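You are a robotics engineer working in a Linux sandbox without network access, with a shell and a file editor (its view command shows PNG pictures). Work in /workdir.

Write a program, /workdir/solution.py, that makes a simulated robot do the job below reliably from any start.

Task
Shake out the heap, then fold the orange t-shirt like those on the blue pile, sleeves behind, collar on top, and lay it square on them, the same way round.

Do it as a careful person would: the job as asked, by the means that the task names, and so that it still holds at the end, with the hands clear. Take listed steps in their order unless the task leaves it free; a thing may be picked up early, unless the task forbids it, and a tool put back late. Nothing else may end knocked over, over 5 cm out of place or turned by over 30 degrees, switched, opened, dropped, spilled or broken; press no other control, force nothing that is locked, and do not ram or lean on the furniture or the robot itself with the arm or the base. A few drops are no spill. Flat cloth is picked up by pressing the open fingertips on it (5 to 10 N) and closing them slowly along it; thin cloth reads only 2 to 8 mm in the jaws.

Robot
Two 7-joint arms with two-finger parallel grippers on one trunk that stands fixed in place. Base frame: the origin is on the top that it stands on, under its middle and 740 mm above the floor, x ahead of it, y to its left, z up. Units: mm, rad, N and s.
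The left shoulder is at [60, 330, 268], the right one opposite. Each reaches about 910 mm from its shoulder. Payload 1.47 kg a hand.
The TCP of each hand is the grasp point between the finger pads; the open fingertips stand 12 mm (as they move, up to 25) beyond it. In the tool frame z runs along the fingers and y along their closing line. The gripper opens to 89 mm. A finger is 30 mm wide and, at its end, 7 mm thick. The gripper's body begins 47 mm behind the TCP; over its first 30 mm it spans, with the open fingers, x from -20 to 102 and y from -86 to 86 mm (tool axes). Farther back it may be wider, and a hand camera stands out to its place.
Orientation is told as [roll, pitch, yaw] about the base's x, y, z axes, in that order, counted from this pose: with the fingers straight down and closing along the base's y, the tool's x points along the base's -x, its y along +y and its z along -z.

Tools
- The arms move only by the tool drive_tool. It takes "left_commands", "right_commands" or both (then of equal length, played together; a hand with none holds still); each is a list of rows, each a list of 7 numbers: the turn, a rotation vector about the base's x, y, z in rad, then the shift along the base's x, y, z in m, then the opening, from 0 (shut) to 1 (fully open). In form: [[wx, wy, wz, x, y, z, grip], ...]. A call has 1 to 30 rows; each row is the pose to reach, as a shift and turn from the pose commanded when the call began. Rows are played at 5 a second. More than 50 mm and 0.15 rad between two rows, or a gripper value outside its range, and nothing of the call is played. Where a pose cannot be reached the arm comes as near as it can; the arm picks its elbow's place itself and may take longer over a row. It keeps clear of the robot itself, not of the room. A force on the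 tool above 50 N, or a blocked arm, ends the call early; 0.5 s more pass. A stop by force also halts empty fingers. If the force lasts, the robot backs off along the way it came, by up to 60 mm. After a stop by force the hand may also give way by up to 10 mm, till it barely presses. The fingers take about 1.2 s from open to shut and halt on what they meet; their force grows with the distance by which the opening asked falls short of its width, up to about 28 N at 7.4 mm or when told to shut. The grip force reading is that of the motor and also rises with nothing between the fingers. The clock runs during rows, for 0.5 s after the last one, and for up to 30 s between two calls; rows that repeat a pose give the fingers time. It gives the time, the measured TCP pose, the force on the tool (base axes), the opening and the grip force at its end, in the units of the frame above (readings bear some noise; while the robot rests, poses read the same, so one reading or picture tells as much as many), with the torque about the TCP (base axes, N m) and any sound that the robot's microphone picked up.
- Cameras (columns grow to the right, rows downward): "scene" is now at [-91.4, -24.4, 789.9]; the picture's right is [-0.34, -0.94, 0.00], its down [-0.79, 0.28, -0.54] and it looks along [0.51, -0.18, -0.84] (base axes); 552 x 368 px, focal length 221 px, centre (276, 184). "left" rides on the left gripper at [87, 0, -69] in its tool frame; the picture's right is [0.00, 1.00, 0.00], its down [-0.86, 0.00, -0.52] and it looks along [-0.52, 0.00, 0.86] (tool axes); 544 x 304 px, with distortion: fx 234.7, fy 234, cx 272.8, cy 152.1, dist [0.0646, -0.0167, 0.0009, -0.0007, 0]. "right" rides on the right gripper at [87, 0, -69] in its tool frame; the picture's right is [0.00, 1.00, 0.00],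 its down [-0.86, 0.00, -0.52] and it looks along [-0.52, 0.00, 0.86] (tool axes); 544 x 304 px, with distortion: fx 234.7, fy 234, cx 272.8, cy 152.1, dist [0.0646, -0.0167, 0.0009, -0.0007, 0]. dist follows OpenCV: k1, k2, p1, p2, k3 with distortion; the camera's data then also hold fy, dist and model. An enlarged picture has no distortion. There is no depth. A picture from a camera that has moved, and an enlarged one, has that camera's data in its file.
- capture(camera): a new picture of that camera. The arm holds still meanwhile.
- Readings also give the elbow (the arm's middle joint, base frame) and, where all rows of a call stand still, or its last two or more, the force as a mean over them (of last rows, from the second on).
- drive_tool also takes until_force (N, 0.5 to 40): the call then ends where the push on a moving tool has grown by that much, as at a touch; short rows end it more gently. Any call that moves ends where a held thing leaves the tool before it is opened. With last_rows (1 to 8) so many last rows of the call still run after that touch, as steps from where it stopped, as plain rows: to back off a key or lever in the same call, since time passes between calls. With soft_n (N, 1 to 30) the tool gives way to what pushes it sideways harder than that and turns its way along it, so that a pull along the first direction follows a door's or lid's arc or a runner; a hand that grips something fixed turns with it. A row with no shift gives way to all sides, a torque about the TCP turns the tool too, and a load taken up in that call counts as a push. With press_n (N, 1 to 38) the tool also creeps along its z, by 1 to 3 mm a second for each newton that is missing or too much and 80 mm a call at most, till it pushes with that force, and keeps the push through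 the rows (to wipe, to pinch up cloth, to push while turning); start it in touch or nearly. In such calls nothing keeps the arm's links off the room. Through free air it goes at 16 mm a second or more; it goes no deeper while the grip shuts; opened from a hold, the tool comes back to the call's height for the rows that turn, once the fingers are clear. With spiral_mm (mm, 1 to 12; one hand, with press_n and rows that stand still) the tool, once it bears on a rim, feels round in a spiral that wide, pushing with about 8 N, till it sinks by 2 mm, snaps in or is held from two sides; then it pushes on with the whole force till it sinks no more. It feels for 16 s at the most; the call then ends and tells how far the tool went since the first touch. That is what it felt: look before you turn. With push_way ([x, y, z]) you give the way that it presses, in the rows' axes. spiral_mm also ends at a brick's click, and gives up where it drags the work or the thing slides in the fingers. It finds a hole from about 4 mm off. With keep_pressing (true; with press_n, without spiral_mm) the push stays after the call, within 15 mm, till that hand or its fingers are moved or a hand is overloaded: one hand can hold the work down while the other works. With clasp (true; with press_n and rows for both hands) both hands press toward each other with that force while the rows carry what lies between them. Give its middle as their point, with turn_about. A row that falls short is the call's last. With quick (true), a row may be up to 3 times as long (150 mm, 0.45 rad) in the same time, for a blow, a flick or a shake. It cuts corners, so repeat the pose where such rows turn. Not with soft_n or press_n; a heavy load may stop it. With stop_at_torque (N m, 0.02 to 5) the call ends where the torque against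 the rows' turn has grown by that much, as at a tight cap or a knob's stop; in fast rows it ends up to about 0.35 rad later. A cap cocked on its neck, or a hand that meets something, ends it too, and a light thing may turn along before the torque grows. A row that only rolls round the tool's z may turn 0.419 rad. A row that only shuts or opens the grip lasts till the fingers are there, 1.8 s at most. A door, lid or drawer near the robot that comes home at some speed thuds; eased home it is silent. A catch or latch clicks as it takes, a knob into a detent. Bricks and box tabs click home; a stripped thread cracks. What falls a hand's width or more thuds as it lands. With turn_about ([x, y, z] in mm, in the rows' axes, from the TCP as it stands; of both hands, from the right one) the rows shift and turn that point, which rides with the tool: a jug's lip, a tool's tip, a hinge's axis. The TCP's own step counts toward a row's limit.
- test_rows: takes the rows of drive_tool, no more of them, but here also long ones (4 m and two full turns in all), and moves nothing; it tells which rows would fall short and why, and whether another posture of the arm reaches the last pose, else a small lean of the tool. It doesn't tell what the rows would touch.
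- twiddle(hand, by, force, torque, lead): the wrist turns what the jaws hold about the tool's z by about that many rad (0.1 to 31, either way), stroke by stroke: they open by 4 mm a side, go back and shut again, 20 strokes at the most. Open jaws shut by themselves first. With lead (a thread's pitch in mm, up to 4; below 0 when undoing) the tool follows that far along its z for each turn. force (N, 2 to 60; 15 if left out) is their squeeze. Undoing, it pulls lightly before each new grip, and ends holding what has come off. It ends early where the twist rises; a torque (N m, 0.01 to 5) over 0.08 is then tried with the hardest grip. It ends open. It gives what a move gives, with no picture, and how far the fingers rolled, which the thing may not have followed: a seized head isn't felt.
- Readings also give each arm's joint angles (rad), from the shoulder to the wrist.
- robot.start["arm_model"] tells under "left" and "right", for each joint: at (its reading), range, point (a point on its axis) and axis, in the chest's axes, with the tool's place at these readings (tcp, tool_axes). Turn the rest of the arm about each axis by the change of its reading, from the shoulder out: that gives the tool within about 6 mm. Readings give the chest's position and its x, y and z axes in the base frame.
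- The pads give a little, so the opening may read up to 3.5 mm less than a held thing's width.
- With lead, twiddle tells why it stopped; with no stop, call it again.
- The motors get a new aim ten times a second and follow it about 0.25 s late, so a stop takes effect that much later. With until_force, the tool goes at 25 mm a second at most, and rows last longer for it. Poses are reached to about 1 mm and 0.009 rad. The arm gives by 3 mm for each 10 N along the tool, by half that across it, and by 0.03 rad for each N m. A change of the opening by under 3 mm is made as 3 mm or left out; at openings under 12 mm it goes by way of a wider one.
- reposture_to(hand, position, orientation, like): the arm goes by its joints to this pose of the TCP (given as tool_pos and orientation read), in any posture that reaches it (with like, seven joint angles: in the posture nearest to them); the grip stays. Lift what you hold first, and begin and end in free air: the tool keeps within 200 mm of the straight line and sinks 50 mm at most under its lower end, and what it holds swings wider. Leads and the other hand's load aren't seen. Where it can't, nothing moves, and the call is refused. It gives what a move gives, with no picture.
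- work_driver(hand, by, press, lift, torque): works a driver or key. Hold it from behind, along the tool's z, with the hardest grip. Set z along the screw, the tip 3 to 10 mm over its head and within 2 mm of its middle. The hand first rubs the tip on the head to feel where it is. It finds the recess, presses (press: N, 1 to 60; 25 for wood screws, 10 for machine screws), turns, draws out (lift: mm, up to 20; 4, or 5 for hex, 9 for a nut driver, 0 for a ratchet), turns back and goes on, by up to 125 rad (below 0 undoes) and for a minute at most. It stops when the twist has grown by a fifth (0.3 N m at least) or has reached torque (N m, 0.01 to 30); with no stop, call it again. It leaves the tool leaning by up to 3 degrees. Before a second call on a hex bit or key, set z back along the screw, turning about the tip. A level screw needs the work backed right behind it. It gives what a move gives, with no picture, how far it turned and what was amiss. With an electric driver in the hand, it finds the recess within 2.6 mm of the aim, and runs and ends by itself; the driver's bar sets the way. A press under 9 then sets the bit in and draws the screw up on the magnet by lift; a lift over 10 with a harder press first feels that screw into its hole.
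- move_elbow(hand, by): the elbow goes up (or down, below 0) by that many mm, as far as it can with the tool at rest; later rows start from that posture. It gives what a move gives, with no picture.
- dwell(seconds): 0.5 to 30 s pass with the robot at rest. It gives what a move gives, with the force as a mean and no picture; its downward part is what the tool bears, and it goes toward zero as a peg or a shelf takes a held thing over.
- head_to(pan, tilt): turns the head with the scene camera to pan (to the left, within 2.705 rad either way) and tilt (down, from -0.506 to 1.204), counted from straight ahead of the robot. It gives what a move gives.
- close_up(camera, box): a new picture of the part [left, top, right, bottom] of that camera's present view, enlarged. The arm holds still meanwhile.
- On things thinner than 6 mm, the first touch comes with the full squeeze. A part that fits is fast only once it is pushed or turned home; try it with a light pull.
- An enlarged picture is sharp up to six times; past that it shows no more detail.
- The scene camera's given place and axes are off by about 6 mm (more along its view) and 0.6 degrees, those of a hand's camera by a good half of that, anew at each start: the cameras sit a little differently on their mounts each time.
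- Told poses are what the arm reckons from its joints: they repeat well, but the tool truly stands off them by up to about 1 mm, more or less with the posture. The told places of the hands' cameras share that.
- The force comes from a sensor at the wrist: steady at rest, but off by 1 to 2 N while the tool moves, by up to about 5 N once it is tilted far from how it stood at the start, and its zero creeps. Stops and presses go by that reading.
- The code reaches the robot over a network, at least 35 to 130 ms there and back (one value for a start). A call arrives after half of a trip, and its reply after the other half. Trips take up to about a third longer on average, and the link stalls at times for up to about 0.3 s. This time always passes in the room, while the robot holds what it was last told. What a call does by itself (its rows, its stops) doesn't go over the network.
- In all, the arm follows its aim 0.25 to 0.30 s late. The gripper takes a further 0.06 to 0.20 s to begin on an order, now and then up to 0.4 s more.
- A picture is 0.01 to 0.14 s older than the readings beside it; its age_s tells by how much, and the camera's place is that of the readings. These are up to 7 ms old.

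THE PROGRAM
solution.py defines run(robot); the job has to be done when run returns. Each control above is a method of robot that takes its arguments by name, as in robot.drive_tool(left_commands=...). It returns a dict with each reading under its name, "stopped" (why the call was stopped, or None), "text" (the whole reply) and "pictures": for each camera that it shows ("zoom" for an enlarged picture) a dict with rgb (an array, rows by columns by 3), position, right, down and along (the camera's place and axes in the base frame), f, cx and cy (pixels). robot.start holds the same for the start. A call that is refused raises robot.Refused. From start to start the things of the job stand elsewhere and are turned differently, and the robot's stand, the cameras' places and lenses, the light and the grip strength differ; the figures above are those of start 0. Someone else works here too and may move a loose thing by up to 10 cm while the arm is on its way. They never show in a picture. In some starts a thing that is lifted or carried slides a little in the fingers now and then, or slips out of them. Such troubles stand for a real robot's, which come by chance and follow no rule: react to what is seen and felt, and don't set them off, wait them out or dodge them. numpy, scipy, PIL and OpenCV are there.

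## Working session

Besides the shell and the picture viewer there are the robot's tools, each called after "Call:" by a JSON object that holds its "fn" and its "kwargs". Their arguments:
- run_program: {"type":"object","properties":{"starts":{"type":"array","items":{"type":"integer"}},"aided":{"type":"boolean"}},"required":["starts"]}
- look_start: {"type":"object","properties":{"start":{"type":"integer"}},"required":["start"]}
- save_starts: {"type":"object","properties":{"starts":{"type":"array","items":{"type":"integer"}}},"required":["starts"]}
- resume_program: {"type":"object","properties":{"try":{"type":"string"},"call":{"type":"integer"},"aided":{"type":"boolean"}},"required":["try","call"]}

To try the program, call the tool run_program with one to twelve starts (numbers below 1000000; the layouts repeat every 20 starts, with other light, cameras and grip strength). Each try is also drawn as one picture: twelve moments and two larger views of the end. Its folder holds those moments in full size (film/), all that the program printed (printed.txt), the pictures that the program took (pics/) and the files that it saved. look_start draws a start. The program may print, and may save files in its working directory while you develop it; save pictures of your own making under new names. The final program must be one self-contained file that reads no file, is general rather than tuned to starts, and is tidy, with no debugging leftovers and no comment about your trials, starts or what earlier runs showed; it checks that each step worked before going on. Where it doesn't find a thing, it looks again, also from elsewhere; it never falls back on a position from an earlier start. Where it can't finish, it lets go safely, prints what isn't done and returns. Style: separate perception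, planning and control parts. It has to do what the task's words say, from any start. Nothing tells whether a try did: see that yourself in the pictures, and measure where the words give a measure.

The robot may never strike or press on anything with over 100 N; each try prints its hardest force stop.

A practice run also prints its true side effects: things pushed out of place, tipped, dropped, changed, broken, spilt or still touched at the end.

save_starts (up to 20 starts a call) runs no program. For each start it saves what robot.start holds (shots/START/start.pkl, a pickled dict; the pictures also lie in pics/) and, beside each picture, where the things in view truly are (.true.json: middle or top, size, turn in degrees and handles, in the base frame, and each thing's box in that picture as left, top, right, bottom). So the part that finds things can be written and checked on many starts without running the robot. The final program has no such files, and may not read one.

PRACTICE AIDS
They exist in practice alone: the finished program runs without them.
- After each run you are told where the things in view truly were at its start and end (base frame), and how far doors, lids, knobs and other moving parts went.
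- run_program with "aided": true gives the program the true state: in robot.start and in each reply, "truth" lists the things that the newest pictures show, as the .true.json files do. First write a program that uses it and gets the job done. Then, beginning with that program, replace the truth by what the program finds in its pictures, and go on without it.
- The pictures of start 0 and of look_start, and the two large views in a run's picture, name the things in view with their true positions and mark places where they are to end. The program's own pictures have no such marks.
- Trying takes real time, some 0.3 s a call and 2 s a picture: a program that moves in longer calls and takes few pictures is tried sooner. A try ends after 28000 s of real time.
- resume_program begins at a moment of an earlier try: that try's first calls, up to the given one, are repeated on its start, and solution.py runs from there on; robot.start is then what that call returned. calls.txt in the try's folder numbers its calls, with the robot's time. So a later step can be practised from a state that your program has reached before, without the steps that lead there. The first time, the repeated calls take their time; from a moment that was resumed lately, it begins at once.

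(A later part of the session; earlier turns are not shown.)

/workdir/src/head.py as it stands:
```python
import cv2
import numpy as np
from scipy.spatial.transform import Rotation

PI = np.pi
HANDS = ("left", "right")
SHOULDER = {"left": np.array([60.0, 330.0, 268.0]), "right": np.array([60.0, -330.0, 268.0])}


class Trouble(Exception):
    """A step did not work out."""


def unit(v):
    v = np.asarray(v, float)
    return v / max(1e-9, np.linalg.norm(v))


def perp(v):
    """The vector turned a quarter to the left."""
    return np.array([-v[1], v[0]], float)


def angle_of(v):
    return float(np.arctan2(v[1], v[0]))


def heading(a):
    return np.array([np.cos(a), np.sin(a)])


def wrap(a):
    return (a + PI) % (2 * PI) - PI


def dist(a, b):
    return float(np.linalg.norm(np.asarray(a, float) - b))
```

```bash
cd /workdir && cat src/see.py
```

```text
# ---------------------------------------------------------------------------------------------
# Perception: pictures are redrawn as maps seen from straight above, in cells of CELL mm.
# ---------------------------------------------------------------------------------------------

CELL = 2.0
ORIGIN = np.array([40.0, -500.0])
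GRID = np.stack(np.meshgrid(np.arange(ORIGIN[0], 720, CELL), np.arange(ORIGIN[1], 640, CELL),
                            indexing="ij"), -1)

# A flat t-shirt: along it from the hem, and to the left of its middle.
HALF_SHIRT = [(0, 160), (260, 163), (255, 198), (325, 228), (375, 188), (405, 145), (428, 90),
              (432, 62), (445, 53), (429, 30)]
SHIRT = np.array(HALF_SHIRT + [(a, -b) for a, b in HALF_SHIRT[::-1]], float)
MARKS = {"hem": (0, 160), "sleeve": (310, 220), "shoulder": (385, 165)}


def project(picture, points):
    """Pixel places of points given in the base frame."""
    ray = np.asarray(points, float) - picture["position"]
    depth = np.maximum(ray @ picture["along"], 1e-3)
    x, y = ray @ picture["right"] / depth, ray @ picture["down"] / depth
    if picture.get("dist") is not None:
        k1, k2, p1, p2, k3 = picture["dist"]
        r2 = np.minimum(x * x + y * y, 2.5)
        radial = 1 + r2 * (k1 + r2 * (k2 + r2 * k3))
        x, y = (x * radial + 2 * p1 * x * y + p2 * (r2 + 2 * x * x),
                y * radial + p1 * (r2 + 2 * y * y) + 2 * p2 * x * y)
    return np.stack([picture["cx"] + picture["f"] * x,
                     picture["cy"] + picture.get("fy", picture["f"]) * y], -1)


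def disc(radius):
    size = 2 * int(round(radius / CELL)) + 1
    return cv2.getStructuringElement(cv2.MORPH_ELLIPSE, (size, size))


def grown(mask, by):
    change = cv2.dilate if by > 0 else cv2.erode
    return change(mask.astype(np.uint8), disc(abs(by))) > 0


def cells_of(points):
    """Places as (column, row) of the map."""
    return np.round((np.asarray(points, float) - ORIGIN) / CELL).astype(np.int32)[..., ::-1].copy()


def painted(polygon):
    return cv2.fillPoly(np.zeros(GRID.shape[:2], np.uint8), [cells_of(polygon)], 1) > 0


def outlines(mask):
    """The outlines of the patches in a mask, in mm, the largest first."""
    found, _ = cv2.findContours(mask.astype(np.uint8), cv2.RETR_EXTERNAL, cv2.CHAIN_APPROX_NONE)
    found = sorted(found, key=cv2.contourArea, reverse=True)
    return [ORIGIN + CELL * c[:, 0, ::-1] for c in found]


def area_of(mask):
    return np.count_nonzero(mask) * CELL ** 2


class Map:
    """One picture redrawn on the level z, its colours told apart against the table's own."""

    def __init__(self, picture, z, rows=None):
        pixels = project(picture, np.dstack([GRID, np.full(GRID.shape[:2], z)])).astype(np.float32) - 0.5
        height, width = picture["rgb"].shape[:2]
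        self.seen = ((pixels > 0) & (pixels < (width - 1, (rows or height) - 1))).all(-1)
        self.rgb = cv2.remap(picture["rgb"], pixels[..., 0], pixels[..., 1], cv2.INTER_LINEAR)
        light = np.log(cv2.GaussianBlur(self.rgb.astype(np.float32), (0, 0), 0.7) + 4)
        red, green, blue = light[..., 0] - light[..., 1], light[..., 1], light[..., 2] - light[..., 1]
        wood = self.seen & (red > 0.05) & (red < 0.36) & (blue < -0.25) & (green > 4.1)
        if np.count_nonzero(wood) < 200:
            raise Trouble("the table is not in view")
        red, green, blue = (c - np.median(c[wood]) for c in (red, green, blue))
        self.orange = self.seen & (red > 0.17)
        self.blue = self.seen & (red < -0.3) & (blue > 0.4)
        self.white = self.seen & (red < 0.1) & (red > -0.3) & (blue > 0.17) & (green > -0.35)
        self.table = self.seen & (np.abs(red) < 0.12) & (np.abs(blue) < 0.12)


def table_edges(view):
    """The x of the table's far edge and the y of its right edge."""
    bare = view.seen & ~grown(view.orange | view.blue, 10)
    x, y = GRID[:, 0, 0], GRID[0, :, 1]
    edges = []
    for axis, places, band, outward in ((1, x, (y > -250) & (y < 150), 1), (0, y, (x > 350) & (x < 500), -1)):
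        share = (view.table.compress(band, axis).sum(axis) + 1.0) / (bare.compress(band, axis).sum(axis) + 1.0)
        seen = view.seen.compress(band, axis).mean(axis) > 0.3
        on_table = places[seen & (share > 0.5)]
        if not len(on_table):
            raise Trouble("the table's edges are not in view")
        edges.append(float(outward * np.max(outward * on_table)))
    return edges


class Cloth:
    """The orange shirt's patch in a map."""

    def __init__(self, view, edges):
        room = (GRID[..., 0] < edges[0] + 45) & (GRID[..., 1] > edges[1] - 8)
        patches = outlines(grown(grown(view.orange & room, -2), 2))
        if not patches or area_of(painted(patches[0])) < 8000:
            raise Trouble("the orange shirt is not in view")
        hull = painted(cv2.convexHull(patches[0].astype(np.float32))[:, 0])
        filled = painted(patches[0])
        self.print = view.white & filled
        self.outline = outlines(filled | (grown(view.white, 2) & hull))[0]
        self.mask = painted(self.outline)
        self.points = GRID[self.mask]
        self.middle = self.points.mean(0)
        self.rgb = view.rgb  #DBG

    def shows_print(self):
        return area_of(self.print) > 700

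    def extreme(self, near, way, within=50.0):
        """The outline's point near a place that lies farthest along a way."""
        gap = np.linalg.norm(self.outline - near, axis=1)
        close = self.outline[gap < max(within, gap.min() + 15)]
        return close[np.argmax(close @ way)]

    def outward(self, point, within=45.0):
        """The way that the cloth points at a place on its outline, and how much of the round it fills."""
        close = self.points[np.linalg.norm(self.points - point, axis=1) < within]
        return unit(point - close.mean(0)), len(close) * CELL ** 2 / (PI * within ** 2)

    def tips(self):
        """The outline's corners, each with the share of the round that it fills, the sharpest first."""
        kernel = disc(45).astype(np.float32)
        fill = cv2.filter2D(self.mask.astype(np.float32), -1, kernel / kernel.sum())
        columns, rows = cells_of(self.outline).T
        fill, found = fill[rows, columns], []
        for i in np.argsort(fill):
            if fill[i] < 0.44 and all(dist(self.outline[i], p) > 45 for p, _ in found):
                found.append((self.outline[i], float(fill[i])))
        return found


class Frame:
    """A place and a heading on the table."""

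    def __init__(self, origin, angle):
        self.origin, self.angle = np.asarray(origin, float), float(angle)
        self.along, self.left = heading(angle), perp(heading(angle))

    def place(self, local):
        return self.origin + np.asarray(local, float) @ np.array([self.along, self.left])

    def local(self, points):
        return (np.asarray(points, float) - self.origin) @ np.array([self.along, self.left]).T


def clipped(polygon, normal, offset):
    """The part of a polygon that lies behind a line."""
    side = polygon @ normal - offset
    kept = []
    for i in range(len(polygon)):
        if (side[i - 1] < 0) != (side[i] < 0):
            kept.append(polygon[i - 1] + (polygon[i] - polygon[i - 1]) * side[i - 1] / (side[i - 1] - side[i]))
        if side[i] < 0:
            kept.append(polygon[i])
    return np.array(kept).reshape(-1, 2)


class Shape:
    """The t-shirt lying somewhere, with all that is beyond one line folded over."""

    CENTRE = np.array([225.0, 0.0])
    STEP, SIZE = 4.0, 200

    def __init__(self, x, y, angle, fold_angle=0.0, fold_offset=400.0):
        self.values = np.array([x, y, angle, fold_angle, fold_offset], float)
        self.frame = Frame((x, y) - self.CENTRE[0] * heading(angle), angle)
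        self.normal = heading(fold_angle)
        self.offset = fold_offset + self.CENTRE @ self.normal
        self.score = 0.0

    def is_folded(self, local):
        return np.asarray(local, float) @ self.normal > self.offset

    def place(self, local):
        """Where points of the flat shirt lie."""
        beyond = np.maximum(np.asarray(local, float) @ self.normal - self.offset, 0.0)
        return self.frame.place(local - 2 * beyond[..., None] * self.normal)

    def parts(self):
        """The outlines of the part that stays and of the one that is folded over."""
        return [self.place(clipped(SHIRT, s * self.normal, s * self.offset)) for s in (1, -1)]

    @classmethod
    def raster(cls, polygons, middle):
        image = np.zeros((cls.SIZE, cls.SIZE), np.uint8)
        for polygon in polygons:
            if len(polygon) > 2:
                fine = ((polygon - middle) / cls.STEP + cls.SIZE / 2) * 16
                cv2.fillPoly(image, [np.round(fine).astype(np.int32)], 1, shift=4)
        return image

    @classmethod
    def signature(cls, image):
        """A raster's middle, and its farthest reach from there in each of 72 directions."""
        moments = cv2.moments(image, True)
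        middle = np.array([moments["m10"], moments["m01"]]) / moments["m00"]
        rim = np.vstack(cv2.findContours(image, cv2.RETR_EXTERNAL, cv2.CHAIN_APPROX_NONE)[0])[:, 0] - middle
        reach = np.zeros(72)
        sector = np.round(np.arctan2(rim[:, 1], rim[:, 0]) * 36 / PI).astype(int) % 72
        np.maximum.at(reach, sector, np.linalg.norm(rim, axis=1))
        return (middle - cls.SIZE / 2) * cls.STEP, reach


def improved(shape, target, middle, free):
    """Climbs to the nearest best overlap with a raster, changing the first `free` values."""
    def scored(values):
        trial = Shape(*values)
        image = Shape.raster(trial.parts(), middle)
        trial.score = np.count_nonzero(image & target) / np.count_nonzero(image | target)
        return trial

    best = scored(shape.values)
    for scale in (1.0, 0.5, 0.25, 0.12):
        steps = np.diag([12.0, 12.0, 0.06, 0.1, 16.0])[:free] * scale
        if free > 3:
            shift = heading(best.values[2] + best.values[3])
            steps = np.vstack([steps, np.array([*(-12 * shift), 0, 0, 12.0]) * scale])
        for _ in range(8):
            before = best
            for step in (*steps, *-steps):
                trial = scored(best.values + step)
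                if trial.score > best.score:
                    best = trial
            if best is before:
                break
    return best


def fit_shirt(cloth):
    """The flat shape and the once folded shape that cover the cloth best."""
    target = Shape.raster([cloth.outline], cloth.middle)
    _, seen = Shape.signature(target)
    turned = np.array([np.roll(seen, -k) for k in range(72)])
    folds = [(0.0, 400.0)] + [(a, d) for a in np.radians(np.arange(0, 360, 15)) for d in range(0, 220, 25)]
    guesses = []
    for fold in folds:
        middle, reach = Shape.signature(Shape.raster(Shape(0, 0, 0, *fold).parts(), (0, 0)))
        misfit = np.abs(turned - reach).mean(1)
        for k in np.flatnonzero((misfit <= np.roll(misfit, 1)) & (misfit <= np.roll(misfit, -1))):
            place = cloth.middle - Frame((0, 0), k * PI / 36).place(middle)
            guesses.append((misfit[k], (*place, k * PI / 36, *fold)))
    guesses.sort()
    flat = [improved(Shape(*v), target, cloth.middle, 3) for _, v in guesses if v[4] == 400.0]
    folded = [improved(Shape(*v), target, cloth.middle, 5) for _, v in guesses[:14]]
    return max(flat, key=lambda s: s.score), max(folded + flat, key=lambda s: s.score)


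def shift_between(cloth, view, point, radius=60.0, most=36.0):
    """How far the cloth round a point lies from where it was seen before, and the share that disagrees."""
    column, row = cells_of(point)
    r, m = int(radius / CELL), int(most / CELL)

    def cut(mask, half):
        return np.pad(mask.astype(np.float32), half)[row:row + 2 * half + 1, column:column + 2 * half + 1]

    weight = cut(view.seen, r) * disc(radius)
    if weight.sum() < 0.3 * disc(radius).sum():
        raise Trouble("the place to pinch is not in the hand's view")
    now = cut(view.orange | (view.white & grown(cloth.print, most)), r)
    wrong = cv2.matchTemplate(cut(cloth.mask, r + m), weight * (1 - 2 * now), cv2.TM_CCORR)
    wrong = (wrong + (weight * now).sum()) / weight.sum()
    shifts = -CELL * (np.dstack(np.indices(wrong.shape)) - m)
    best = np.unravel_index(np.argmin(wrong + 6e-5 * (shifts ** 2).sum(-1)), wrong.shape)
    return shifts[best], float(wrong[best])


class Pile:
    """The top shirt of the pile. Its frame starts in the middle of the collar end and runs to the fold."""

    def __init__(self, outline, top):
        middle, size, angle = cv2.minAreaRect(outline.astype(np.float32))
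        frame = Frame(middle, np.radians(angle) + (PI / 2 if size[1] > size[0] else 0.0))
        self.width, self.length = sorted(size)
        along = frame.local(GRID[painted(outline)])[:, 0]
        ends = [np.count_nonzero(s * along > self.length / 2 - 18) for s in (1, -1)]
        angle = wrap(frame.angle + (PI if ends[0] < ends[1] else 0.0))
        self.middle, self.top = np.array(middle), top
        self.frame = Frame(self.middle - heading(angle) * self.length / 2, angle)

    def corners(self, margin=0.0):
        half = self.width / 2 + margin
        far = self.length + margin
        return self.frame.place([(-margin, half), (far, half), (far, -half), (-margin, -half)])


def blue_outline(view, near):
    """The outline of the shirt-sized blue patch nearest to a place."""
    patches = [c for c in outlines(grown(grown(view.blue, -4), 4))[:4] if 25000 < area_of(painted(c)) < 90000]
    if not patches:
        raise Trouble("the blue pile is not in view")
    return min(patches, key=lambda c: dist(c.mean(0), near))


def measure_pile(pictures, near):
    """The pile from two pictures taken above it: its rim lies on the level where both agree."""
    levels = (20.0, 60.0)
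    gaps = []
    for z in levels:
        first, second = (GRID[painted(blue_outline(Map(p, z), near))].mean(0) for p in pictures)
        gaps.append(first - second)
    change = gaps[1] - gaps[0]
    rim = levels[0] - (levels[1] - levels[0]) * (gaps[0] @ change) / (change @ change)
    if not 5 < rim < 150:
        raise Trouble("the pile's height is unclear")
    both = [painted(blue_outline(Map(p, rim), near)) for p in pictures]
    return Pile(outlines(both[0] & both[1])[0], rim + 10.0)
```

```bash
cd /workdir && cat src/x_common.py src/x_survey.py lib1.py mock.py tv.py mont.py; ls runs
```

```text
def project(pic,P):
    d=np.asarray(P,float)-pic["position"]
    z=np.maximum(d@pic["along"],1e-3); x=d@pic["right"]/z; y=d@pic["down"]/z
    if pic.get("dist") is not None:
        k1,k2,p1,p2,k3=pic["dist"]; r2=np.minimum(x*x+y*y,2.5); a=1+k1*r2+k2*r2**2+k3*r2**3
        x,y=x*a+2*p1*x*y+p2*(r2+2*x*x), y*a+p1*(r2+2*y*y)+2*p2*x*y
    return np.stack([pic["cx"]+pic["f"]*x,pic["cy"]+pic.get("fy",pic["f"])*y],-1)
def box_of(pic,pts):
    uv=project(pic,pts); h,w=pic["rgb"].shape[:2]
    return [int(v) for v in (max(0,uv[:,0].min()),max(0,uv[:,1].min()),min(w,uv[:,0].max()),min(h,uv[:,1].max()))]
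AREA=[(120,-400,0),(610,-400,0),(120,250,0),(610,250,0)]
def snap(a,cam): return a.call("capture",camera=cam)["pictures"][cam]
def head(a,pan=0.,tilt=0.9):
    a.call("head_to",pan=pan,tilt=tilt); a.scene=snap(a,"scene")
def view(a,pts): return a.call("close_up",camera="scene",box=box_of(a.scene,pts))["pictures"]["zoom"]
def around(c,r,z0=0,z1=0): return [(c[0]+i*r,c[1]+j*r,z) for i in(-1,1) for j in(-1,1) for z in(z0,z1)]
def overhead(hand,c,z,yaw=None,tilt=0.37):
    yaw=middle_yaw(hand,c) if yaw is None else yaw
    d=heading(yaw+PI)
    return dict(p=(*(np.array(c[:2])-d*(87*np.cos(tilt)-69*np.sin(tilt))),z-87*np.sin(tilt)-69*np.cos(tilt)),yaw=yaw,lean=d*tilt,w=88.8)
def yaw_for(h,p,close,pref=None):
    nat=middle_yaw(h,p); pref=nat if pref is None else pref
    y=angle_of(close)-PI/2
    return min([y+k*PI for k in range(-3,5) if abs(y+k*PI-nat)<2.75],key=lambda a:abs(a-pref))
def run(robot):
    log("wall",time.strftime("%H:%M:%S"))
    a=Arms(robot); a.park(); head(a)
    view(a,AREA); tlog(a,"heap"); t=truth_of(a,"blue"); c=np.array(t["centre"][:2]); phi=np.radians(t["yaw"]-90)
    view(a,around(c,190)); view(a,around((395,-110),190,0,60))
    a.move({"left":overhead("left",c,340),"right":overhead("right",(395,-110),400)},step=110,hold=2,quick=True)
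    snap(a,"left"); snap(a,"right"); tlog(a,"x")
    a.move({"left":overhead("left",c+heading(phi)*90,340,tilt=0.1),"right":overhead("right",(445,-160),400,tilt=0.2)},step=110,hold=2,quick=True)
    snap(a,"left"); snap(a,"right"); a.park()
    # empty drape
    ax=heading(phi); e=perp(ax); sg={"left":1,"right":-1}
    def both(mid,z,ang,**k): return {h:dict(p=(*(mid+sg[h]*80*perp(heading(ang))),z),yaw=PI+sg[h]*PI/2+ang,**k) for h in HANDS}
    def go(L,**k): a.move({h:[w[h] for w in L] for h in HANDS},**k)
    try:
        go([both(np.array([565.,-80]),150,0,w=40)],step=110,quick=True); snap(a,"scene")
        go([both(np.array([420.,-80]),480,0,w=0)])
        near=c-114*ax
        go([both(near+50*ax,480,phi)]); snap(a,"scene")
        go([both(near+235*ax,270,phi)]); snap(a,"scene")
        go([both(near+130*ax,230,phi),both(near+12*ax,100,phi)])
        go([both(near-25*ax,95,phi)]); snap(a,"scene")
        go([both(near+10*ax,200,phi)])
    except Trouble as e: print("trouble",e)
    a.move({"right":dict(p=(400,-200,300))},step=110,quick=True)
    a.park()
import time, pickle, os, json
import numpy as np, cv2
from scipy.spatial.transform import Rotation as Rot
PI=np.pi
HANDS=("left","right")
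SH={"left":np.array([60.,330.]),"right":np.array([60.,-330.])}
LOG=open("log.txt","a")
def log(*a):
    print(*a,file=LOG,flush=True)
def variant():
    import re
    return int(re.findall(r"start(\d+)",os.getcwd())[0])
def unit(v): v=np.asarray(v,float); return v/max(1e-9,np.linalg.norm(v))
def perp(v): return np.array([-v[1],v[0]])
def ang(v): return float(np.arctan2(v[1],v[0]))
def dirv(a): return np.array([np.cos(a),np.sin(a)])
def wrap(a): return (a+PI)%(2*PI)-PI
def ext(w): return 12+np.sqrt(55**2-(35.465-(88.8-w)/2)**2)-42.04
# state vector: x y z yaw leanx leany opening ; lean = direction the fingers swing to, times angle
def rot_of(s): return Rot.from_rotvec([s[5],-s[4],0])*Rot.from_euler("z",s[3])
def azim(h,p): return ang(np.asarray(p[:2])-SH[h])
class Ctl:
    def __init__(s,robot):
        s.r=robot; s.last=robot.start; s.n=0; s.st={}
        for h in HANDS:
            w=robot.start[h+"_width"]
            s.st[h]=np.zeros(7); s.st[h][6]=0. if w<15 else w
            j7=robot.start[h+"_joint angles"][6]
            s.st[h][3]=azim(h,robot.start[h+"_tool_pos"])+PI+(j7 if h=="left" else -j7)
        s.sync()
    def sync(s):
        for h in HANDS:
            R=Rot.from_euler("xyz",s.last[h+"_orientation"]); f=R.apply([0,0,-1.])
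            a=np.arctan2(np.hypot(f[0],f[1]),-f[2]); lean=unit(f[:2])*a
            yaw=(Rot.from_rotvec([lean[1],-lean[0],0]).inv()*R).as_rotvec()[2]
            o=s.st[h]
            s.st[h]=np.array([*s.last[h+"_tool_pos"],o[3]+wrap(yaw-o[3]),*lean,o[6]])
    def pos(s,h): return s.st[h][:3].copy()
    def width(s,h): return s.last[h+"_width"]
    def force(s,h): return np.array(s.last[h+"_ft_force"])
    def call(s,name,**k):
        t=time.time()
        r=getattr(s.r,name)(**k)
        s.n+=1
        if "left_tool_pos" in r: s.last=r; s.sync()
        f=lambda v:" ".join(f"{x:.0f}" for x in v)
        g=lambda v:" ".join(f"{x:.1f}" for x in v)
        log(f"[{s.n}] {name} t={r.get('time')} real={time.time()-t:.0f}",r.get('stopped') or "",
            *[f"|{h[0]} {f(s.st[h][:3])} y{s.st[h][3]:.2f} F {g(r[h+'_ft_force'])} w{r[h+'_width']}" for h in HANDS if h+'_tool_pos' in r],
            *[f"{k}:{r[k]}" for k in r if "sound" in k or "short" in k])
        return r
    def truth(s):
        for t in s.last.get("truth") or []:
            if t["name"].startswith("orange"): return t
    def tlog(s,tag):
        t=s.truth()
        if t: log("  TRUTH",tag,np.array(t["own_corners"]).astype(int).tolist(),"neck",t.get("neck"),"open",t["lies_open"],{k:v for k,v in t.items() if k not in("name","centre","corners","own_corners","neck","lies_open")})
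    def path(s,step=48.,turn=0.145,hold=0,**kw):
        way={h:kw.pop(h) for h in HANDS if h in kw}
        way={h:([w] if isinstance(w,dict) else w) for h,w in way.items()}
        if kw.get("quick") and turn==0.145: turn=0.36
        if kw.get("quick") and step==48: step=110
        cur={h:s.st[h].copy() for h in way}; poses={h:[] for h in way}
        for i in range(max(len(w) for w in way.values())):
            tgt={}; n=1
            for h,w in way.items():
                d=w[i] if i<len(w) else {}
                t=cur[h].copy()
                if "p" in d: t[:len(d["p"])]=d["p"]
                if "z" in d: t[2]=d["z"]
                if "d" in d: t[:3]+=d["d"]
                if "yaw" in d: t[3]=d["yaw"]
                if "lean" in d: t[4:6]=d["lean"]
                if "w" in d: t[6]=d["w"]
                tgt[h]=t; e=t-cur[h]
                n=max(n,d.get("n",1),int(np.ceil(np.linalg.norm(e[:3])/step)),int(np.ceil((np.linalg.norm(e[3:6])*1.0+0.25*min(abs(e[3]),np.linalg.norm(e[4:6])))/turn)))
            for h in way: poses[h]+=[cur[h]+(tgt[h]-cur[h])*k/n for k in range(1,n+1)]
            cur=tgt
        for h in way: poses[h]+=[poses[h][-1]]*hold
        return s.play(poses,**kw)
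    def play(s,poses,**kw):
        N=len(next(iter(poses.values())))
        base={h:s.st[h].copy() for h in poses}
        for a in range(0,N,30):
            cmd={}
            for h,ps in poses.items():
                b=base[h]; ri=rot_of(b).inv(); rows=[]; prev=np.zeros(3)
                for p in ps[a:a+30]:
                    rv=(rot_of(p)*ri).as_rotvec(); m=np.linalg.norm(rv)
                    if m>1e-6:
                        alt=rv*(1-2*PI/m)
                        if np.linalg.norm(alt-prev)<np.linalg.norm(rv-prev): rv=alt
                    prev=rv
                    rows.append([*map(float,rv),*map(float,(p[:3]-b[:3])/1000),float(np.clip(p[6]/88.8,0,1))])
                cmd[h+"_commands"]=rows
                base[h]=ps[a:a+30][-1].copy(); s.st[h]=base[h].copy()
            r=s.call("drive_tool",**cmd,**kw)
            for h in poses:
                e=np.linalg.norm(s.st[h][:3]-base[h][:3])
                if e>8 and "press_n" not in kw and not r["stopped"]: log("  SHORT",h,round(e),base[h].round(1),s.last[h+"_joint angles"])
            if r["stopped"]: break
        return r
    def snap(s,cam): return s.call("capture",camera=cam)["pictures"][cam]
    def zoom(s,cam,box): return s.call("close_up",camera=cam,box=[int(b) for b in box])["pictures"]["zoom"]
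    def head(s,pan,tilt):
        s.call("head_to",pan=pan,tilt=tilt); s.scene=s.snap("scene")
    def view(s,pts): return s.zoom("scene",box_of(s.scene,pts))
def project(pic,P):
    d=np.asarray(P,float)-pic["position"]
    z=np.maximum(d@pic["along"],1e-3); x=d@pic["right"]/z; y=d@pic["down"]/z
    if pic.get("dist") is not None:
        k1,k2,p1,p2,k3=pic["dist"]; r2=np.minimum(x*x+y*y,2.5); a=1+k1*r2+k2*r2**2+k3*r2**3
        x,y=x*a+2*p1*x*y+p2*(r2+2*x*x), y*a+p1*(r2+2*y*y)+2*p2*x*y
    return np.stack([pic["cx"]+pic["f"]*x,pic["cy"]+pic.get("fy",pic["f"])*y],-1)
def box_of(pic,pts):
    uv=project(pic,pts); h,w=pic["rgb"].shape[:2]
    return [max(0,uv[:,0].min()),max(0,uv[:,1].min()),min(w,uv[:,0].max()),min(h,uv[:,1].max())]
X1,Y1,RES=640.,340.,2.
GX,GY=np.meshgrid(np.arange(X1,40,-RES),np.arange(Y1,-440,-RES),indexing="ij")
AREA=[(120,-400,0),(610,-400,0),(120,250,0),(610,250,0)]
def topview(pic,z=5.):
    uv=project(pic,np.stack([GX,GY,GX*0+z],-1)).astype(np.float32)-0.5
    return cv2.remap(pic["rgb"],uv[...,0],uv[...,1],cv2.INTER_LINEAR)
def to_xy(cr): cr=np.asarray(cr,float); return np.stack([X1-cr[...,1]*RES,Y1-cr[...,0]*RES],-1)
def to_px(p): p=np.asarray(p,float); return np.stack([(Y1-p[...,1])/RES,(X1-p[...,0])/RES],-1)
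def shirt_mask(T):
    f=cv2.GaussianBlur(T.astype(np.float32),(0,0),0.7)+4
    u=np.log(f[...,0]/f[...,1]); ok=(T.sum(-1)>15)&(GX<585)&(GY>-390)
    tab=ok&(u>0.05)&(u<0.36)&(f[...,1]>60)
    u0=np.median(u[tab])
    m=((u>u0+0.17)&(GX<625)&(GY>-412)).astype(np.uint8)
    m=cv2.morphologyEx(m,cv2.MORPH_OPEN,np.ones((2,2),np.uint8))
    n,lab,stt,_=cv2.connectedComponentsWithStats(m)
    if n<2: return m
    return (lab==1+np.argmax(stt[1:,4])).astype(np.uint8)
def outline(m):
    cs,_=cv2.findContours(m,cv2.RETR_EXTERNAL,cv2.CHAIN_APPROX_NONE)
    return to_xy(max(cs,key=len)[:,0,:])
def tip_dir(m,p,r=45):
    sel=(m>0)&((GX-p[0])**2+(GY-p[1])**2<r*r)
    return unit(p-np.array([GX[sel].mean(),GY[sel].mean()])),sel.sum()*RES*RES/(PI*r*r)
def tips(m,r=45):
    C=outline(m); k=cv2.getStructuringElement(cv2.MORPH_ELLIPSE,(int(2*r/RES)|1,)*2).astype(np.float32)
    fill=cv2.filter2D(m.astype(np.float32),-1,k/k.sum()); px=to_px(C).round().astype(int); v=fill[px[:,1],px[:,0]]
    out=[]
    for i in np.argsort(v):
        if v[i]>0.42: break
        if all(np.linalg.norm(C[i]-o[0])>45 for o in out): out.append((C[i],tip_dir(m,C[i])[0],v[i]))
    return out
def yaw_for(h,p,close,pref=None):
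    """yaw that closes along `close`, nearest to pref"""
    nat=azim(h,p)+PI; pref=nat if pref is None else pref
    y=ang(close)-PI/2
    c=[y+k*PI for k in range(-3,5) if abs(y+k*PI-nat)<2.75]
    return min(c,key=lambda a:abs(a-pref))
def dbg(name,T,pts=(),m=None):
    im=T.copy()
    if m is not None:
        cs,_=cv2.findContours(m,cv2.RETR_EXTERNAL,cv2.CHAIN_APPROX_NONE); cv2.drawContours(im,cs,-1,(0,255,0),1)
    for p in pts: cv2.circle(im,tuple(to_px(p[:2]).round().astype(int).tolist()),3,(0,255,255),-1)
    cv2.imwrite(name+".png",im[...,::-1])
def pinch(c,spec,w=50,press=7,look=True,nclose=6,wig=0.3,z0=0):
    """spec: hand -> (xy, yaw)"""
    c.path(quick=True,**{h:[dict(p=(*p,110),yaw=y,lean=reach_lean(h,p),w=w)] for h,(p,y) in spec.items()})
    if look:
        for h in spec: c.snap(h)
    c.path(**{h:[dict(z=ext(w)+12+z0),dict(z=ext(w)+2+z0)] for h in spec})
    c.path(press_n=press,**{h:[dict(n=3)]+[dict(w=w*(1-k/nclose),d=(wig*(-1)**k,0,0)) for k in range(1,nclose+1)]+[dict(n=2)] for h in spec})
def reach_lean(h,p):
    d=np.asarray(p[:2])-SH[h]; z=p[2] if len(p)>2 else 60
    for a in np.arange(0,1.2,0.05):
        if np.hypot(np.linalg.norm(d)-246*np.sin(a)-76*np.cos(a),z+246*np.cos(a)-76*np.sin(a)-268)<615: break
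    return unit(d)*a
def at(h,p,z,**k): return dict(p=(p[0],p[1],z),lean=reach_lean(h,(p[0],p[1],z)),**k)
def pair(mid,a,span): return {"left":np.array(mid)+dirv(a)*span/2,"right":np.array(mid)-dirv(a)*span/2}
def line(c):
    l,r=c.pos("left"),c.pos("right"); return (l+r)[:2]/2,ang(l-r),np.linalg.norm((l-r)[:2])
def carry(c,way,**kw):
    """way: list of (mid, z, angle, span); the hands turn with their line"""
    m0,a0,s0=line(c); z0=c.pos("left")[2]; y0={h:c.st[h][3]-a0 for h in HANDS}; out={h:[] for h in HANDS}
    for mid,z,a,span in way:
        n=max(1,int(np.ceil(abs(a-a0)/0.3)))
        for k in range(1,n+1):
            f=k/n; aa=a0+f*(a-a0); P=pair(m0+f*(np.array(mid)-m0),aa,s0+f*(span-s0))
            for h in HANDS: out[h].append(at(h,P[h],z0+f*(z-z0),yaw=y0[h]+aa))
        m0,a0,s0,z0=np.array(mid,float),a,span,z
    return c.path(**out,**kw)
def stretch(c,most=540,f=3):
    m,a,s=line(c); z=c.pos("left")[2]; P=pair(m,a,most)
    c.path(until_force=f,**{h:dict(p=(*P[h],z)) for h in HANDS})
    m,a,s=line(c); log("span",round(s),"tension",(c.force("right")-c.force("left"))[:2]@dirv(a)/2); return s
def release(c,hands=HANDS,w=45,up=110):
    c.path(**{h:[dict(w=w,n=3),dict(n=1),dict(z=up)] for h in hands})
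def park(c): c.path(quick=True,**{h:[dict(p=PARK[h]["p"],lean=(0,0),yaw=np.clip(c.st[h][3],1.2,4.9))] for h in HANDS})
def look(c,tag,pts=()):
    T=topview(c.view(AREA)); m=shirt_mask(T); c.tlog(tag); dbg(f"d{c.n:03d}_{tag}",T,pts,m); return T,m
def hangview(c,tag):
    c.view([(380,-350,550),(380,250,550),(380,-350,0),(380,250,0)]); c.tlog(tag)
def shake(c,hands,amp=70,n=3,axis=(0,0,1)):
    a=np.array(axis,float)*amp
    c.path(quick=True,step=149,**{h:[dict(d=-a),dict(d=a)]*n for h in hands})
PARK={"left":dict(p=(380,480,300),yaw=2.8,lean=(0,0)),"right":dict(p=(380,-480,300),yaw=2.8,lean=(0,0))}
"""Dry run: checks row limits and python errors only."""
import sys,os,pickle,numpy as np,importlib.util,shutil
from scipy.spatial.transform import Rotation as Rot
sys.path.insert(0,'/workdir')
import tv
class Refused(Exception): pass
class Mock:
    Refused=Refused
    def __init__(s,pic,truth):
        s.start=pickle.load(open('/workdir/shots/0/start.pkl','rb')); s.t=0; s.pic=pic; s.truth=truth
        s.s={k:v for k,v in s.start.items() if k!='pictures'}; s.s['truth']=truth; s.start['truth']=truth
    def out(s,**k): s.s['time']=round(s.t,1); return dict(s.s,pictures={},**k)
    def drive_tool(s,quick=False,**k):
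        for h in('left','right'):
            rows=k.get(h+'_commands')
            if not rows: continue
            assert 1<=len(rows)<=30
            r=np.array([[0]*7]+rows); m=3 if quick else 1
            assert np.all(np.linalg.norm(np.diff(r[:,3:6],axis=0),axis=1)<=0.05*m+1e-9),'shift'
            assert np.all(np.linalg.norm(np.diff(r[:,:3],axis=0),axis=1)<=0.15*m+1e-9),('turn',np.linalg.norm(np.diff(r[:,:3],axis=0),axis=1))
            s.s[h+'_tool_pos']=list(np.array(s.s[h+'_tool_pos'])+r[-1,3:6]*1000)
            s.s[h+'_orientation']=list((Rot.from_rotvec(r[-1,:3])*Rot.from_euler('xyz',s.s[h+'_orientation'])).as_euler('xyz'))
            s.s[h+'_width']=max(4,round(r[-1,6]*88.8,1)); n=len(rows)
        s.t+=0.6+0.2*n; return s.out()
    def capture(s,camera): return dict(stopped=None,pictures={camera:s.start['pictures'][camera]})
    def close_up(s,camera,box): return dict(stopped=None,pictures={'zoom':s.pic})
    def __getattr__(s,n): return lambda **k:s.out()
if __name__=='__main__':
    d='/workdir/tmp/mock_start'+(sys.argv[1] if len(sys.argv)>1 else '0'); shutil.rmtree(d,ignore_errors=True); os.makedirs(d); os.chdir(d)
    sp=importlib.util.spec_from_file_location('sol','/workdir/solution.py'); m=importlib.util.module_from_spec(sp); sp.loader.exec_module(m)
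    truth=[dict(name='folded blue',centre=[375,380,31],yaw=124),dict(top_z=1,name='orange t-shirt',own_corners=[[271,-187,3],[311,103,6],[507,145,7],[499,-251,17]],neck=[476,-109,6],lies_open=.6,centre=[470,-69,10])]
    R=Mock(tv.load('/workdir/runs/006_start46/pics/047_zoom.png'),truth); m.run(R); print('mock ok',R.t)
import pickle,json,numpy as np,cv2
from lib0 import project
def load(path):
    p=json.load(open(path[:-4]+'.json'))
    for k in ('position','right','down','along','dist'):
        if k in p: p[k]=np.array(p[k],float)
    p['rgb']=cv2.imread(path)[...,::-1].copy()
    return p
def top(pic,x0=-200,x1=700,y0=-550,y1=650,res=2.,z=0):
    xs=np.arange(x1,x0,-res);ys=np.arange(y1,y0,-res)
    X,Y=np.meshgrid(xs,ys,indexing='ij')
    uv=project(pic,np.stack([X,Y,X*0+z],-1)).astype(np.float32)-0.5
    return cv2.remap(pic['rgb'],uv[...,0],uv[...,1],cv2.INTER_LINEAR)
def grid(im,x1=700,y1=650,res=2.,step=100):
    im=im.copy()
    for x in range(-200,800,step):
        r=int((x1-x)/res); cv2.line(im,(0,r),(im.shape[1],r),(255,255,255),1); cv2.putText(im,str(x),(0,r-2),0,0.35,(255,255,0),1)
    for y in range(-600,800,step):
        c=int((y1-y)/res); cv2.line(im,(c,0),(c,im.shape[0]),(255,255,255),1); cv2.putText(im,str(y),(c+2,10),0,0.35,(255,255,0),1)
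    return im
import sys,cv2,numpy as np,os
def mont(files,out,cols=3,w=550,h=None):
    ims=[]
    for f in files:
        im=cv2.imread(f) if isinstance(f,str) else f
        hh=h or int(w*0.68)
        s=min(w/im.shape[1],hh/im.shape[0])
        im2=cv2.resize(im,None,fx=s,fy=s,interpolation=cv2.INTER_AREA if s<1 else cv2.INTER_CUBIC)
        c=np.zeros((hh,w,3),np.uint8); c[:min(hh,im2.shape[0]),:min(w,im2.shape[1])]=im2[:hh,:w]
        if isinstance(f,str): cv2.putText(c,os.path.basename(f)[:-4],(4,16),0,0.5,(0,255,255),1)
        ims.append(c)
    while len(ims)%cols: ims.append(ims[0]*0)
    cv2.imwrite(out,np.vstack([np.hstack(ims[i:i+cols]) for i in range(0,len(ims),cols)]))
if __name__=="__main__":
    mont(sys.argv[4:],sys.argv[1],int(sys.argv[2]),int(sys.argv[3]))
002_start1
003_start3
004_start3
004_start5
005_start0
005_start1
005_start10
005_start11
005_start2
005_start3
005_start4
005_start5
005_start6
005_start7
005_start8
005_start9
006_start0
006_start24
006_start25
006_start46
006_start48
006_start5
007_start108
007_start28
007_start45
007_start68
007_start8
007_start85
008_start0
008_start1
008_start2
008_start3
008_start4
008_start5
008_start6
008_start7
008_start8
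008_start9
009_start10
009_start11
009_start12
009_start13
009_start14
009_start15
009_start16
009_start17
009_start18
009_start19
```

```bash
cd /workdir && ls runs/007_start45 runs/007_start45/pics runs/007_start45/film; cat runs/007_start45/log.txt | cut -c1-220; ls runs/007_start45/*.py 2>/dev/null; nproc; cat tmp/t2.py
```

```text
runs/007_start45:
calls.txt
d004_heap.png
d020_laySS.png
d034_layHH.png
d049_laysh.png
d058_fold.png
d067_fold.png
film
film.png
log.txt
pics
printed.txt
solution.py

runs/007_start45/film:
00_0s.png
01_16s.png
02_27s.png
03_34s.png
04_48s.png
05_60s.png
06_76s.png
07_90s.png
08_105s.png
09_112s.png
10_126s.png
11_135s.png

runs/007_start45/pics:
000_left.json
000_left.png
000_right.json
000_right.png
000_scene.json
000_scene.png
003_scene.json
003_scene.png
004_zoom.json
004_zoom.png
006_left.json
006_left.png
007_right.json
007_right.png
019_zoom.json
019_zoom.png
024_zoom.json
024_zoom.png
026_left.json
026_left.png
027_right.json
027_right.png
037_zoom.json
037_zoom.png
042_zoom.json
042_zoom.png
043_zoom.json
043_zoom.png
046_left.json
046_left.png
047_right.json
047_right.png
056_zoom.json
056_zoom.png
061_zoom.json
061_zoom.png
063_left.json
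063_left.png
064_right.json
064_right.png
073_zoom.json
073_zoom.png
075_left.json
075_left.png
076_right.json
076_right.png
085_zoom.json
085_zoom.png
[1] drive_tool t=2.4 real=3  |l 379 480 299 y2.81 F 0.1 -0.1 -0.2 w89.0 |r 380 -480 300 y2.80 F -0.2 0.1 -0.6 w89.0
[2] head_to t=3.6 real=1  |l 379 480 300 y2.80 F 0.1 -0.2 -0.2 w89.0 |r 380 -480 300 y2.80 F -0.1 0.2 -0.5 w89.0
[3] capture t=None real=1 
[4] close_up t=None real=1 
  TRUTH heap [[319, -105, 1], [391, -96, 1], [447, -199, 1], [343, -24, 1]] neck [482.0, -123.0, 5.0] open 0.2 {'top_z': 111.0}
[5] drive_tool t=5.7 real=3  |l 343 -29 109 y2.08 F 0.4 -0.7 0.4 w54.7 |r 462 -209 110 y1.64 F -0.5 0.0 -0.3 w55.0
[6] capture t=None real=1 
[7] capture t=None real=1 
[8] drive_tool t=7.0 real=9  |l 344 -30 27 y2.08 F -0.9 0.9 5.9 w55.0 |r 462 -210 24 y1.64 F -0.4 0.0 1.3 w55.0
[9] drive_tool t=15.8 real=169  |l 345 -31 30 y2.08 F 0.8 -0.1 7.1 w8.3 |r 463 -209 27 y1.64 F -0.9 0.8 6.9 w3.2
[10] drive_tool t=18.9 real=65  |l 348 12 477 y1.49 F -0.1 -0.1 -0.2 w8.0 |r 349 -211 477 y1.06 F -0.5 0.0 -0.4 w3.2
[11] drive_tool t=20.7 real=33  |l 349 12 477 y1.49 F -0.1 -0.1 -0.4 w8.0 |r 349 -211 477 y1.06 F -0.1 -0.2 -0.5 w3.2
[12] drive_tool t=21.7 real=16  |l 350 65 479 y1.49 F 0.1 -0.6 -0.5 w8.0 |r 350 -265 480 y1.06 F -0.3 0.0 -0.7 w3.2
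[13] drive_tool t=25.1 real=49 stopped in row 2 (left hand): the force on the tool changed by as much as was asked; the commanded pose now lies on the row's line, as far along as the tool got |l 350 124 479 y1.48 F 0.1 -
span 448 tension 2.75
[14] drive_tool t=25.9 real=11  |l 350 119 480 y1.49 F 0.0 -1.7 -0.3 w8.0 |r 351 -320 480 y1.06 F 0.0 1.6 -0.7 w3.2
[15] drive_tool t=27.3 real=24  |l 350 120 482 y1.49 F -0.1 -1.4 -0.2 w8.0 |r 350 -320 481 y1.06 F -0.5 1.3 -0.4 w3.2
[16] close_up t=None real=3 
  TRUTH SS [[333, 104, 200], [343, -194, 179], [356, -309, 461], [351, 126, 462]] neck [346.0, -68.0, 364.0] open 0.13 {'top_z': 481.0}
[17] drive_tool t=31.2 real=58  |l 540 118 58 y1.49 F 0.4 -1.4 0.5 w8.0 |r 541 -318 60 y1.06 F 0.0 1.1 0.2 w3.2
[18] drive_tool t=34.3 real=34  |l 539 119 110 y1.49 F -0.2 0.2 -0.3 w45.1 |r 540 -318 109 y1.05 F 0.3 0.3 0.0 w45.1
[19] drive_tool t=36.0 real=9  |l 381 480 300 y1.49 F 0.1 -0.1 0.2 w45.1 |r 380 -481 300 y1.20 F -0.5 -0.1 0.0 w45.1
[20] close_up t=None real=1 
  TRUTH laySS [[326, 115, 2], [376, -170, 2], [571, -276, 9], [545, 130, 26]] neck [480.0, -56.0, 2.0] open 0.57 {'top_z': 48.0}
[21] drive_tool t=38.1 real=3  |l 343 103 110 y2.53 F 0.0 0.0 0.2 w51.2 |r 388 -152 110 y0.96 F 0.1 0.1 -0.1 w48.3
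[22] capture t=None real=1 
[23] capture t=None real=1 
[24] drive_tool t=39.4 real=8  |l 344 102 25 y2.53 F -0.8 0.3 3.3 w51.5 |r 389 -152 27 y0.96 F -2.0 -0.8 7.4 w49.3
[25] drive_tool t=48.2 real=130  |l 345 100 27 y2.53 F -0.6 -3.4 6.9 w8.3 |r 390 -150 30 y0.96 F -1.9 1.9 7.2 w8.3
[26] drive_tool t=51.0 real=42  |l 399 60 487 y2.35 F 0.2 -0.1 -0.4 w3.5 |r 399 -180 486 y0.79 F -0.2 -0.2 -1.0 w4.8
[27] drive_tool t=52.7 real=22 stopped in row 1 (left hand): the force on the tool changed by as much as was asked; the commanded pose now lies on the row's line, as far along as the tool got |l 398 76 487 y2.35 F -0.1 -
span 270 tension 2.9499755181374114
[28] drive_tool t=53.5 real=11  |l 400 72 489 y2.35 F -0.1 -1.9 -0.5 w3.5 |r 400 -193 490 y0.78 F 0.3 1.7 -0.6 w4.8
[29] drive_tool t=55.0 real=21  |l 400 73 490 y2.35 F -0.4 -1.6 -0.2 w3.5 |r 400 -193 490 y0.78 F -0.5 1.5 -0.6 w4.8
[30] close_up t=None real=2 
  TRUTH HH [[388, 86, 468], [383, -211, 461], [368, -191, 239], [391, 86, 212]] neck [406.0, -118.0, 142.0] open 0.15 {'top_z': 493.0}
[31] drive_tool t=60.4 real=67  |l 188 62 46 y2.35 F 0.4 -1.4 0.0 w3.5 |r 214 -202 59 y0.78 F -0.5 1.4 0.0 w4.8
  SHORT left 31 [160.   62.   32.    2.3   0.    0.    0. ] [0.265, -0.276, 0.965, 2.84, 0.471, 0.515, 0.003]
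  SHORT right 60 [ 160.  -202.    32.     0.8    0.     0.     0. ] [0.447, -0.728, 0.415, 3.157, 0.421, 0.714, 2.798]
[32] drive_tool t=63.0 real=19  |l 187 62 110 y2.35 F 0.0 0.0 -0.3 w44.5 |r 214 -202 110 y0.78 F 0.1 -0.3 -0.5 w45.1
[33] drive_tool t=64.8 real=3  |l 380 480 300 y2.35 F 0.2 -0.3 0.0 w44.5 |r 380 -480 300 y1.20 F -0.5 -0.1 -0.2 w45.1
[34] close_up t=None real=1 
  TRUTH layHH [[173, 61, 4], [207, -227, 2], [358, -218, 4], [442, 74, 7]] neck [450.0, -137.0, 2.0] open 0.66 {'top_z': 44.0}
[35] close_up t=None real=1 
[36] drive_tool t=66.8 real=3  |l 480 42 110 y4.51 F -0.1 0.5 -0.3 w44.5 |r 451 -274 110 y1.36 F -0.5 -0.3 0.0 w45.1
[37] capture t=None real=1 
[38] capture t=None real=1 
[39] drive_tool t=68.2 real=7  |l 480 41 26 y4.50 F 0.1 0.2 1.6 w44.8 |r 452 -274 27 y1.36 F 0.0 -0.3 2.8 w45.1
[40] drive_tool t=76.4 real=100  |l 481 40 27 y4.51 F -1.1 0.9 7.4 w3.8 |r 452 -274 27 y1.36 F -1.8 1.2 6.6 w2.9
[41] drive_tool t=79.4 real=38  |l 379 94 476 y4.60 F 0.1 0.0 -0.4 w3.8 |r 379 -213 476 y1.46 F -0.4 -0.2 -1.1 w2.9
[42] drive_tool t=80.6 real=11  |l 379 108 476 y4.60 F -0.1 -0.4 0.0 w3.8 |r 379 -227 476 y1.45 F -0.1 0.0 -1.0 w2.9
span 335 tension 0.2
[43] drive_tool t=81.4 real=7  |l 379 104 480 y4.60 F 0.3 -0.2 -0.2 w3.8 |r 379 -224 480 y1.45 F -0.5 0.1 -0.7 w2.9
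[44] drive_tool t=82.8 real=15  |l 380 105 480 y4.60 F -0.2 -0.3 -0.2 w3.8 |r 379 -224 479 y1.45 F -0.6 0.5 -0.1 w2.9
[45] close_up t=None real=2 
  TRUTH shoulders [[341, 122, 125], [354, -167, 91], [386, -235, 365], [386, 125, 423]] neck [415.0, -78.0, 413.0] open 0.16 {'top_z': 479.0}
[46] drive_tool t=87.1 real=48  |l 574 144 32 y4.60 F -0.1 0.0 0.2 w3.8 |r 576 -185 33 y1.46 F -0.1 -0.1 -0.2 w2.9
[47] drive_tool t=90.2 real=32  |l 575 143 110 y4.60 F -0.2 0.1 0.1 w44.8 |r 576 -184 110 y1.46 F -0.1 -0.2 -0.4 w44.8
[48] drive_tool t=91.8 real=6  |l 380 481 300 y4.60 F -0.1 0.0 0.1 w44.8 |r 380 -480 299 y1.46 F 0.0 -0.2 -0.1 w44.8
[49] close_up t=None real=1 
  TRUTH laysh [[244, 169, 6], [213, -142, 4], [490, -188, 14], [540, 169, 7]] neck [591.0, -31.0, 2.0] open 0.83 {'top_z': 30.0}
[50] drive_tool t=94.6 real=5  |l 261 157 110 y3.02 F 0.2 -0.1 -0.1 w38.7 |r 522 157 110 y3.02 F -0.5 -0.7 -0.8 w41.6
[51] capture t=None real=1 
[52] capture t=None real=1 
[53] drive_tool t=96.5 real=15  |l 260 156 27 y3.02 F 0.5 0.3 1.5 w38.7 |r 524 158 29 y3.02 F -0.7 -0.8 4.0 w38.1
[54] drive_tool t=105.1 real=114  |l 262 155 27 y3.02 F -0.8 -1.6 6.5 w6.7 |r 524 158 30 y3.02 F -0.6 -2.0 7.3 w6.7
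[55] drive_tool t=107.3 real=28  |l 245 42 34 y3.02 F 0.2 0.6 3.7 w3.5 |r 499 -22 33 y3.02 F -1.1 0.4 5.3 w3.5
[56] drive_tool t=111.8 real=51  |l 245 43 109 y3.02 F -0.1 0.0 -0.1 w35.5 |r 499 -23 106 y3.02 F 0.2 0.0 -0.6 w35.5
[57] drive_tool t=113.6 real=4  |l 380 480 299 y3.02 F 0.2 0.0 0.0 w35.5 |r 380 -481 300 y3.02 F -0.1 -0.9 0.0 w35.5
[58] close_up t=None real=1 
  TRUTH fold [[226, 34, 24], [214, -128, 5], [496, -188, 17], [517, -3, 14]] neck [596.0, -7.0, -6.0] open 0.61 {'top_z': 53.0}
[59] drive_tool t=116.5 real=4  |l 478 -172 112 y3.02 F 0.1 -0.2 0.0 w38.7 |r 233 -133 110 y3.02 F -0.3 -0.1 -0.6 w38.4
[60] capture t=None real=1 
[61] capture t=None real=1 
[62] drive_tool t=117.9 real=6  |l 479 -173 28 y3.02 F -0.4 0.1 3.6 w38.7 |r 233 -133 27 y3.02 F 0.0 -0.5 3.1 w38.7
[63] drive_tool t=126.5 real=102  |l 480 -173 28 y3.02 F 0.2 1.2 7.2 w7.0 |r 234 -132 28 y3.02 F 0.0 -1.0 6.3 w6.7
[64] drive_tool t=129.5 real=31  |l 490 -41 32 y3.02 F -0.3 -0.8 3.1 w4.5 |r 244 -21 32 y3.02 F 0.4 0.0 1.7 w1.9
[65] drive_tool t=132.9 real=23  |l 489 -40 107 y3.02 F 0.0 0.0 0.4 w35.8 |r 244 -21 109 y3.02 F 0.0 -0.1 -0.3 w35.8
[66] drive_tool t=134.8 real=3  |l 380 480 300 y3.02 F -0.1 0.0 0.3 w35.8 |r 380 -481 300 y3.02 F 0.0 0.1 -0.4 w35.8
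[67] close_up t=None real=1 
  TRUTH fold [[223, 9, 25], [223, -35, 11], [490, -65, 32], [515, 0, 14]] neck [597.0, -13.0, -9.0] open 0.46 {'top_z': 54.0}
runs/007_start45/solution.py
2
import sys,glob,time,re; sys.path.insert(0,'/workdir')
import tv,cv2,numpy as np
from mont import mont
G={}; exec(open('src/head.py').read()+open('src/see.py').read(),G); globals().update(G)
for d in sorted(glob.glob('runs/00[89]_*')):
    z=sorted(glob.glob(d+'/pics/*zoom.png')); L=sorted(glob.glob(d+'/pics/*left.png'))[1:]
    v=Map(tv.load(z[0]),0); e=table_edges(v)
    s=Map(tv.load(sorted(glob.glob(d+'/pics/*scene.png'))[1]),30); c=blue_outline(s,(400,0)).mean(0)
    tr=re.search(r'PILE (.*)',open(d+'/log.txt').read()).group(1)
    out=[d[5:],e,c.round(),tr]
    if len(L)>1:
        p=measure_pile([tv.load(f) for f in L],c); out+=[p.middle.round(),round(np.degrees(p.frame.angle)+90),round(p.width),round(p.length),round(p.top)]
    print(*out)
```

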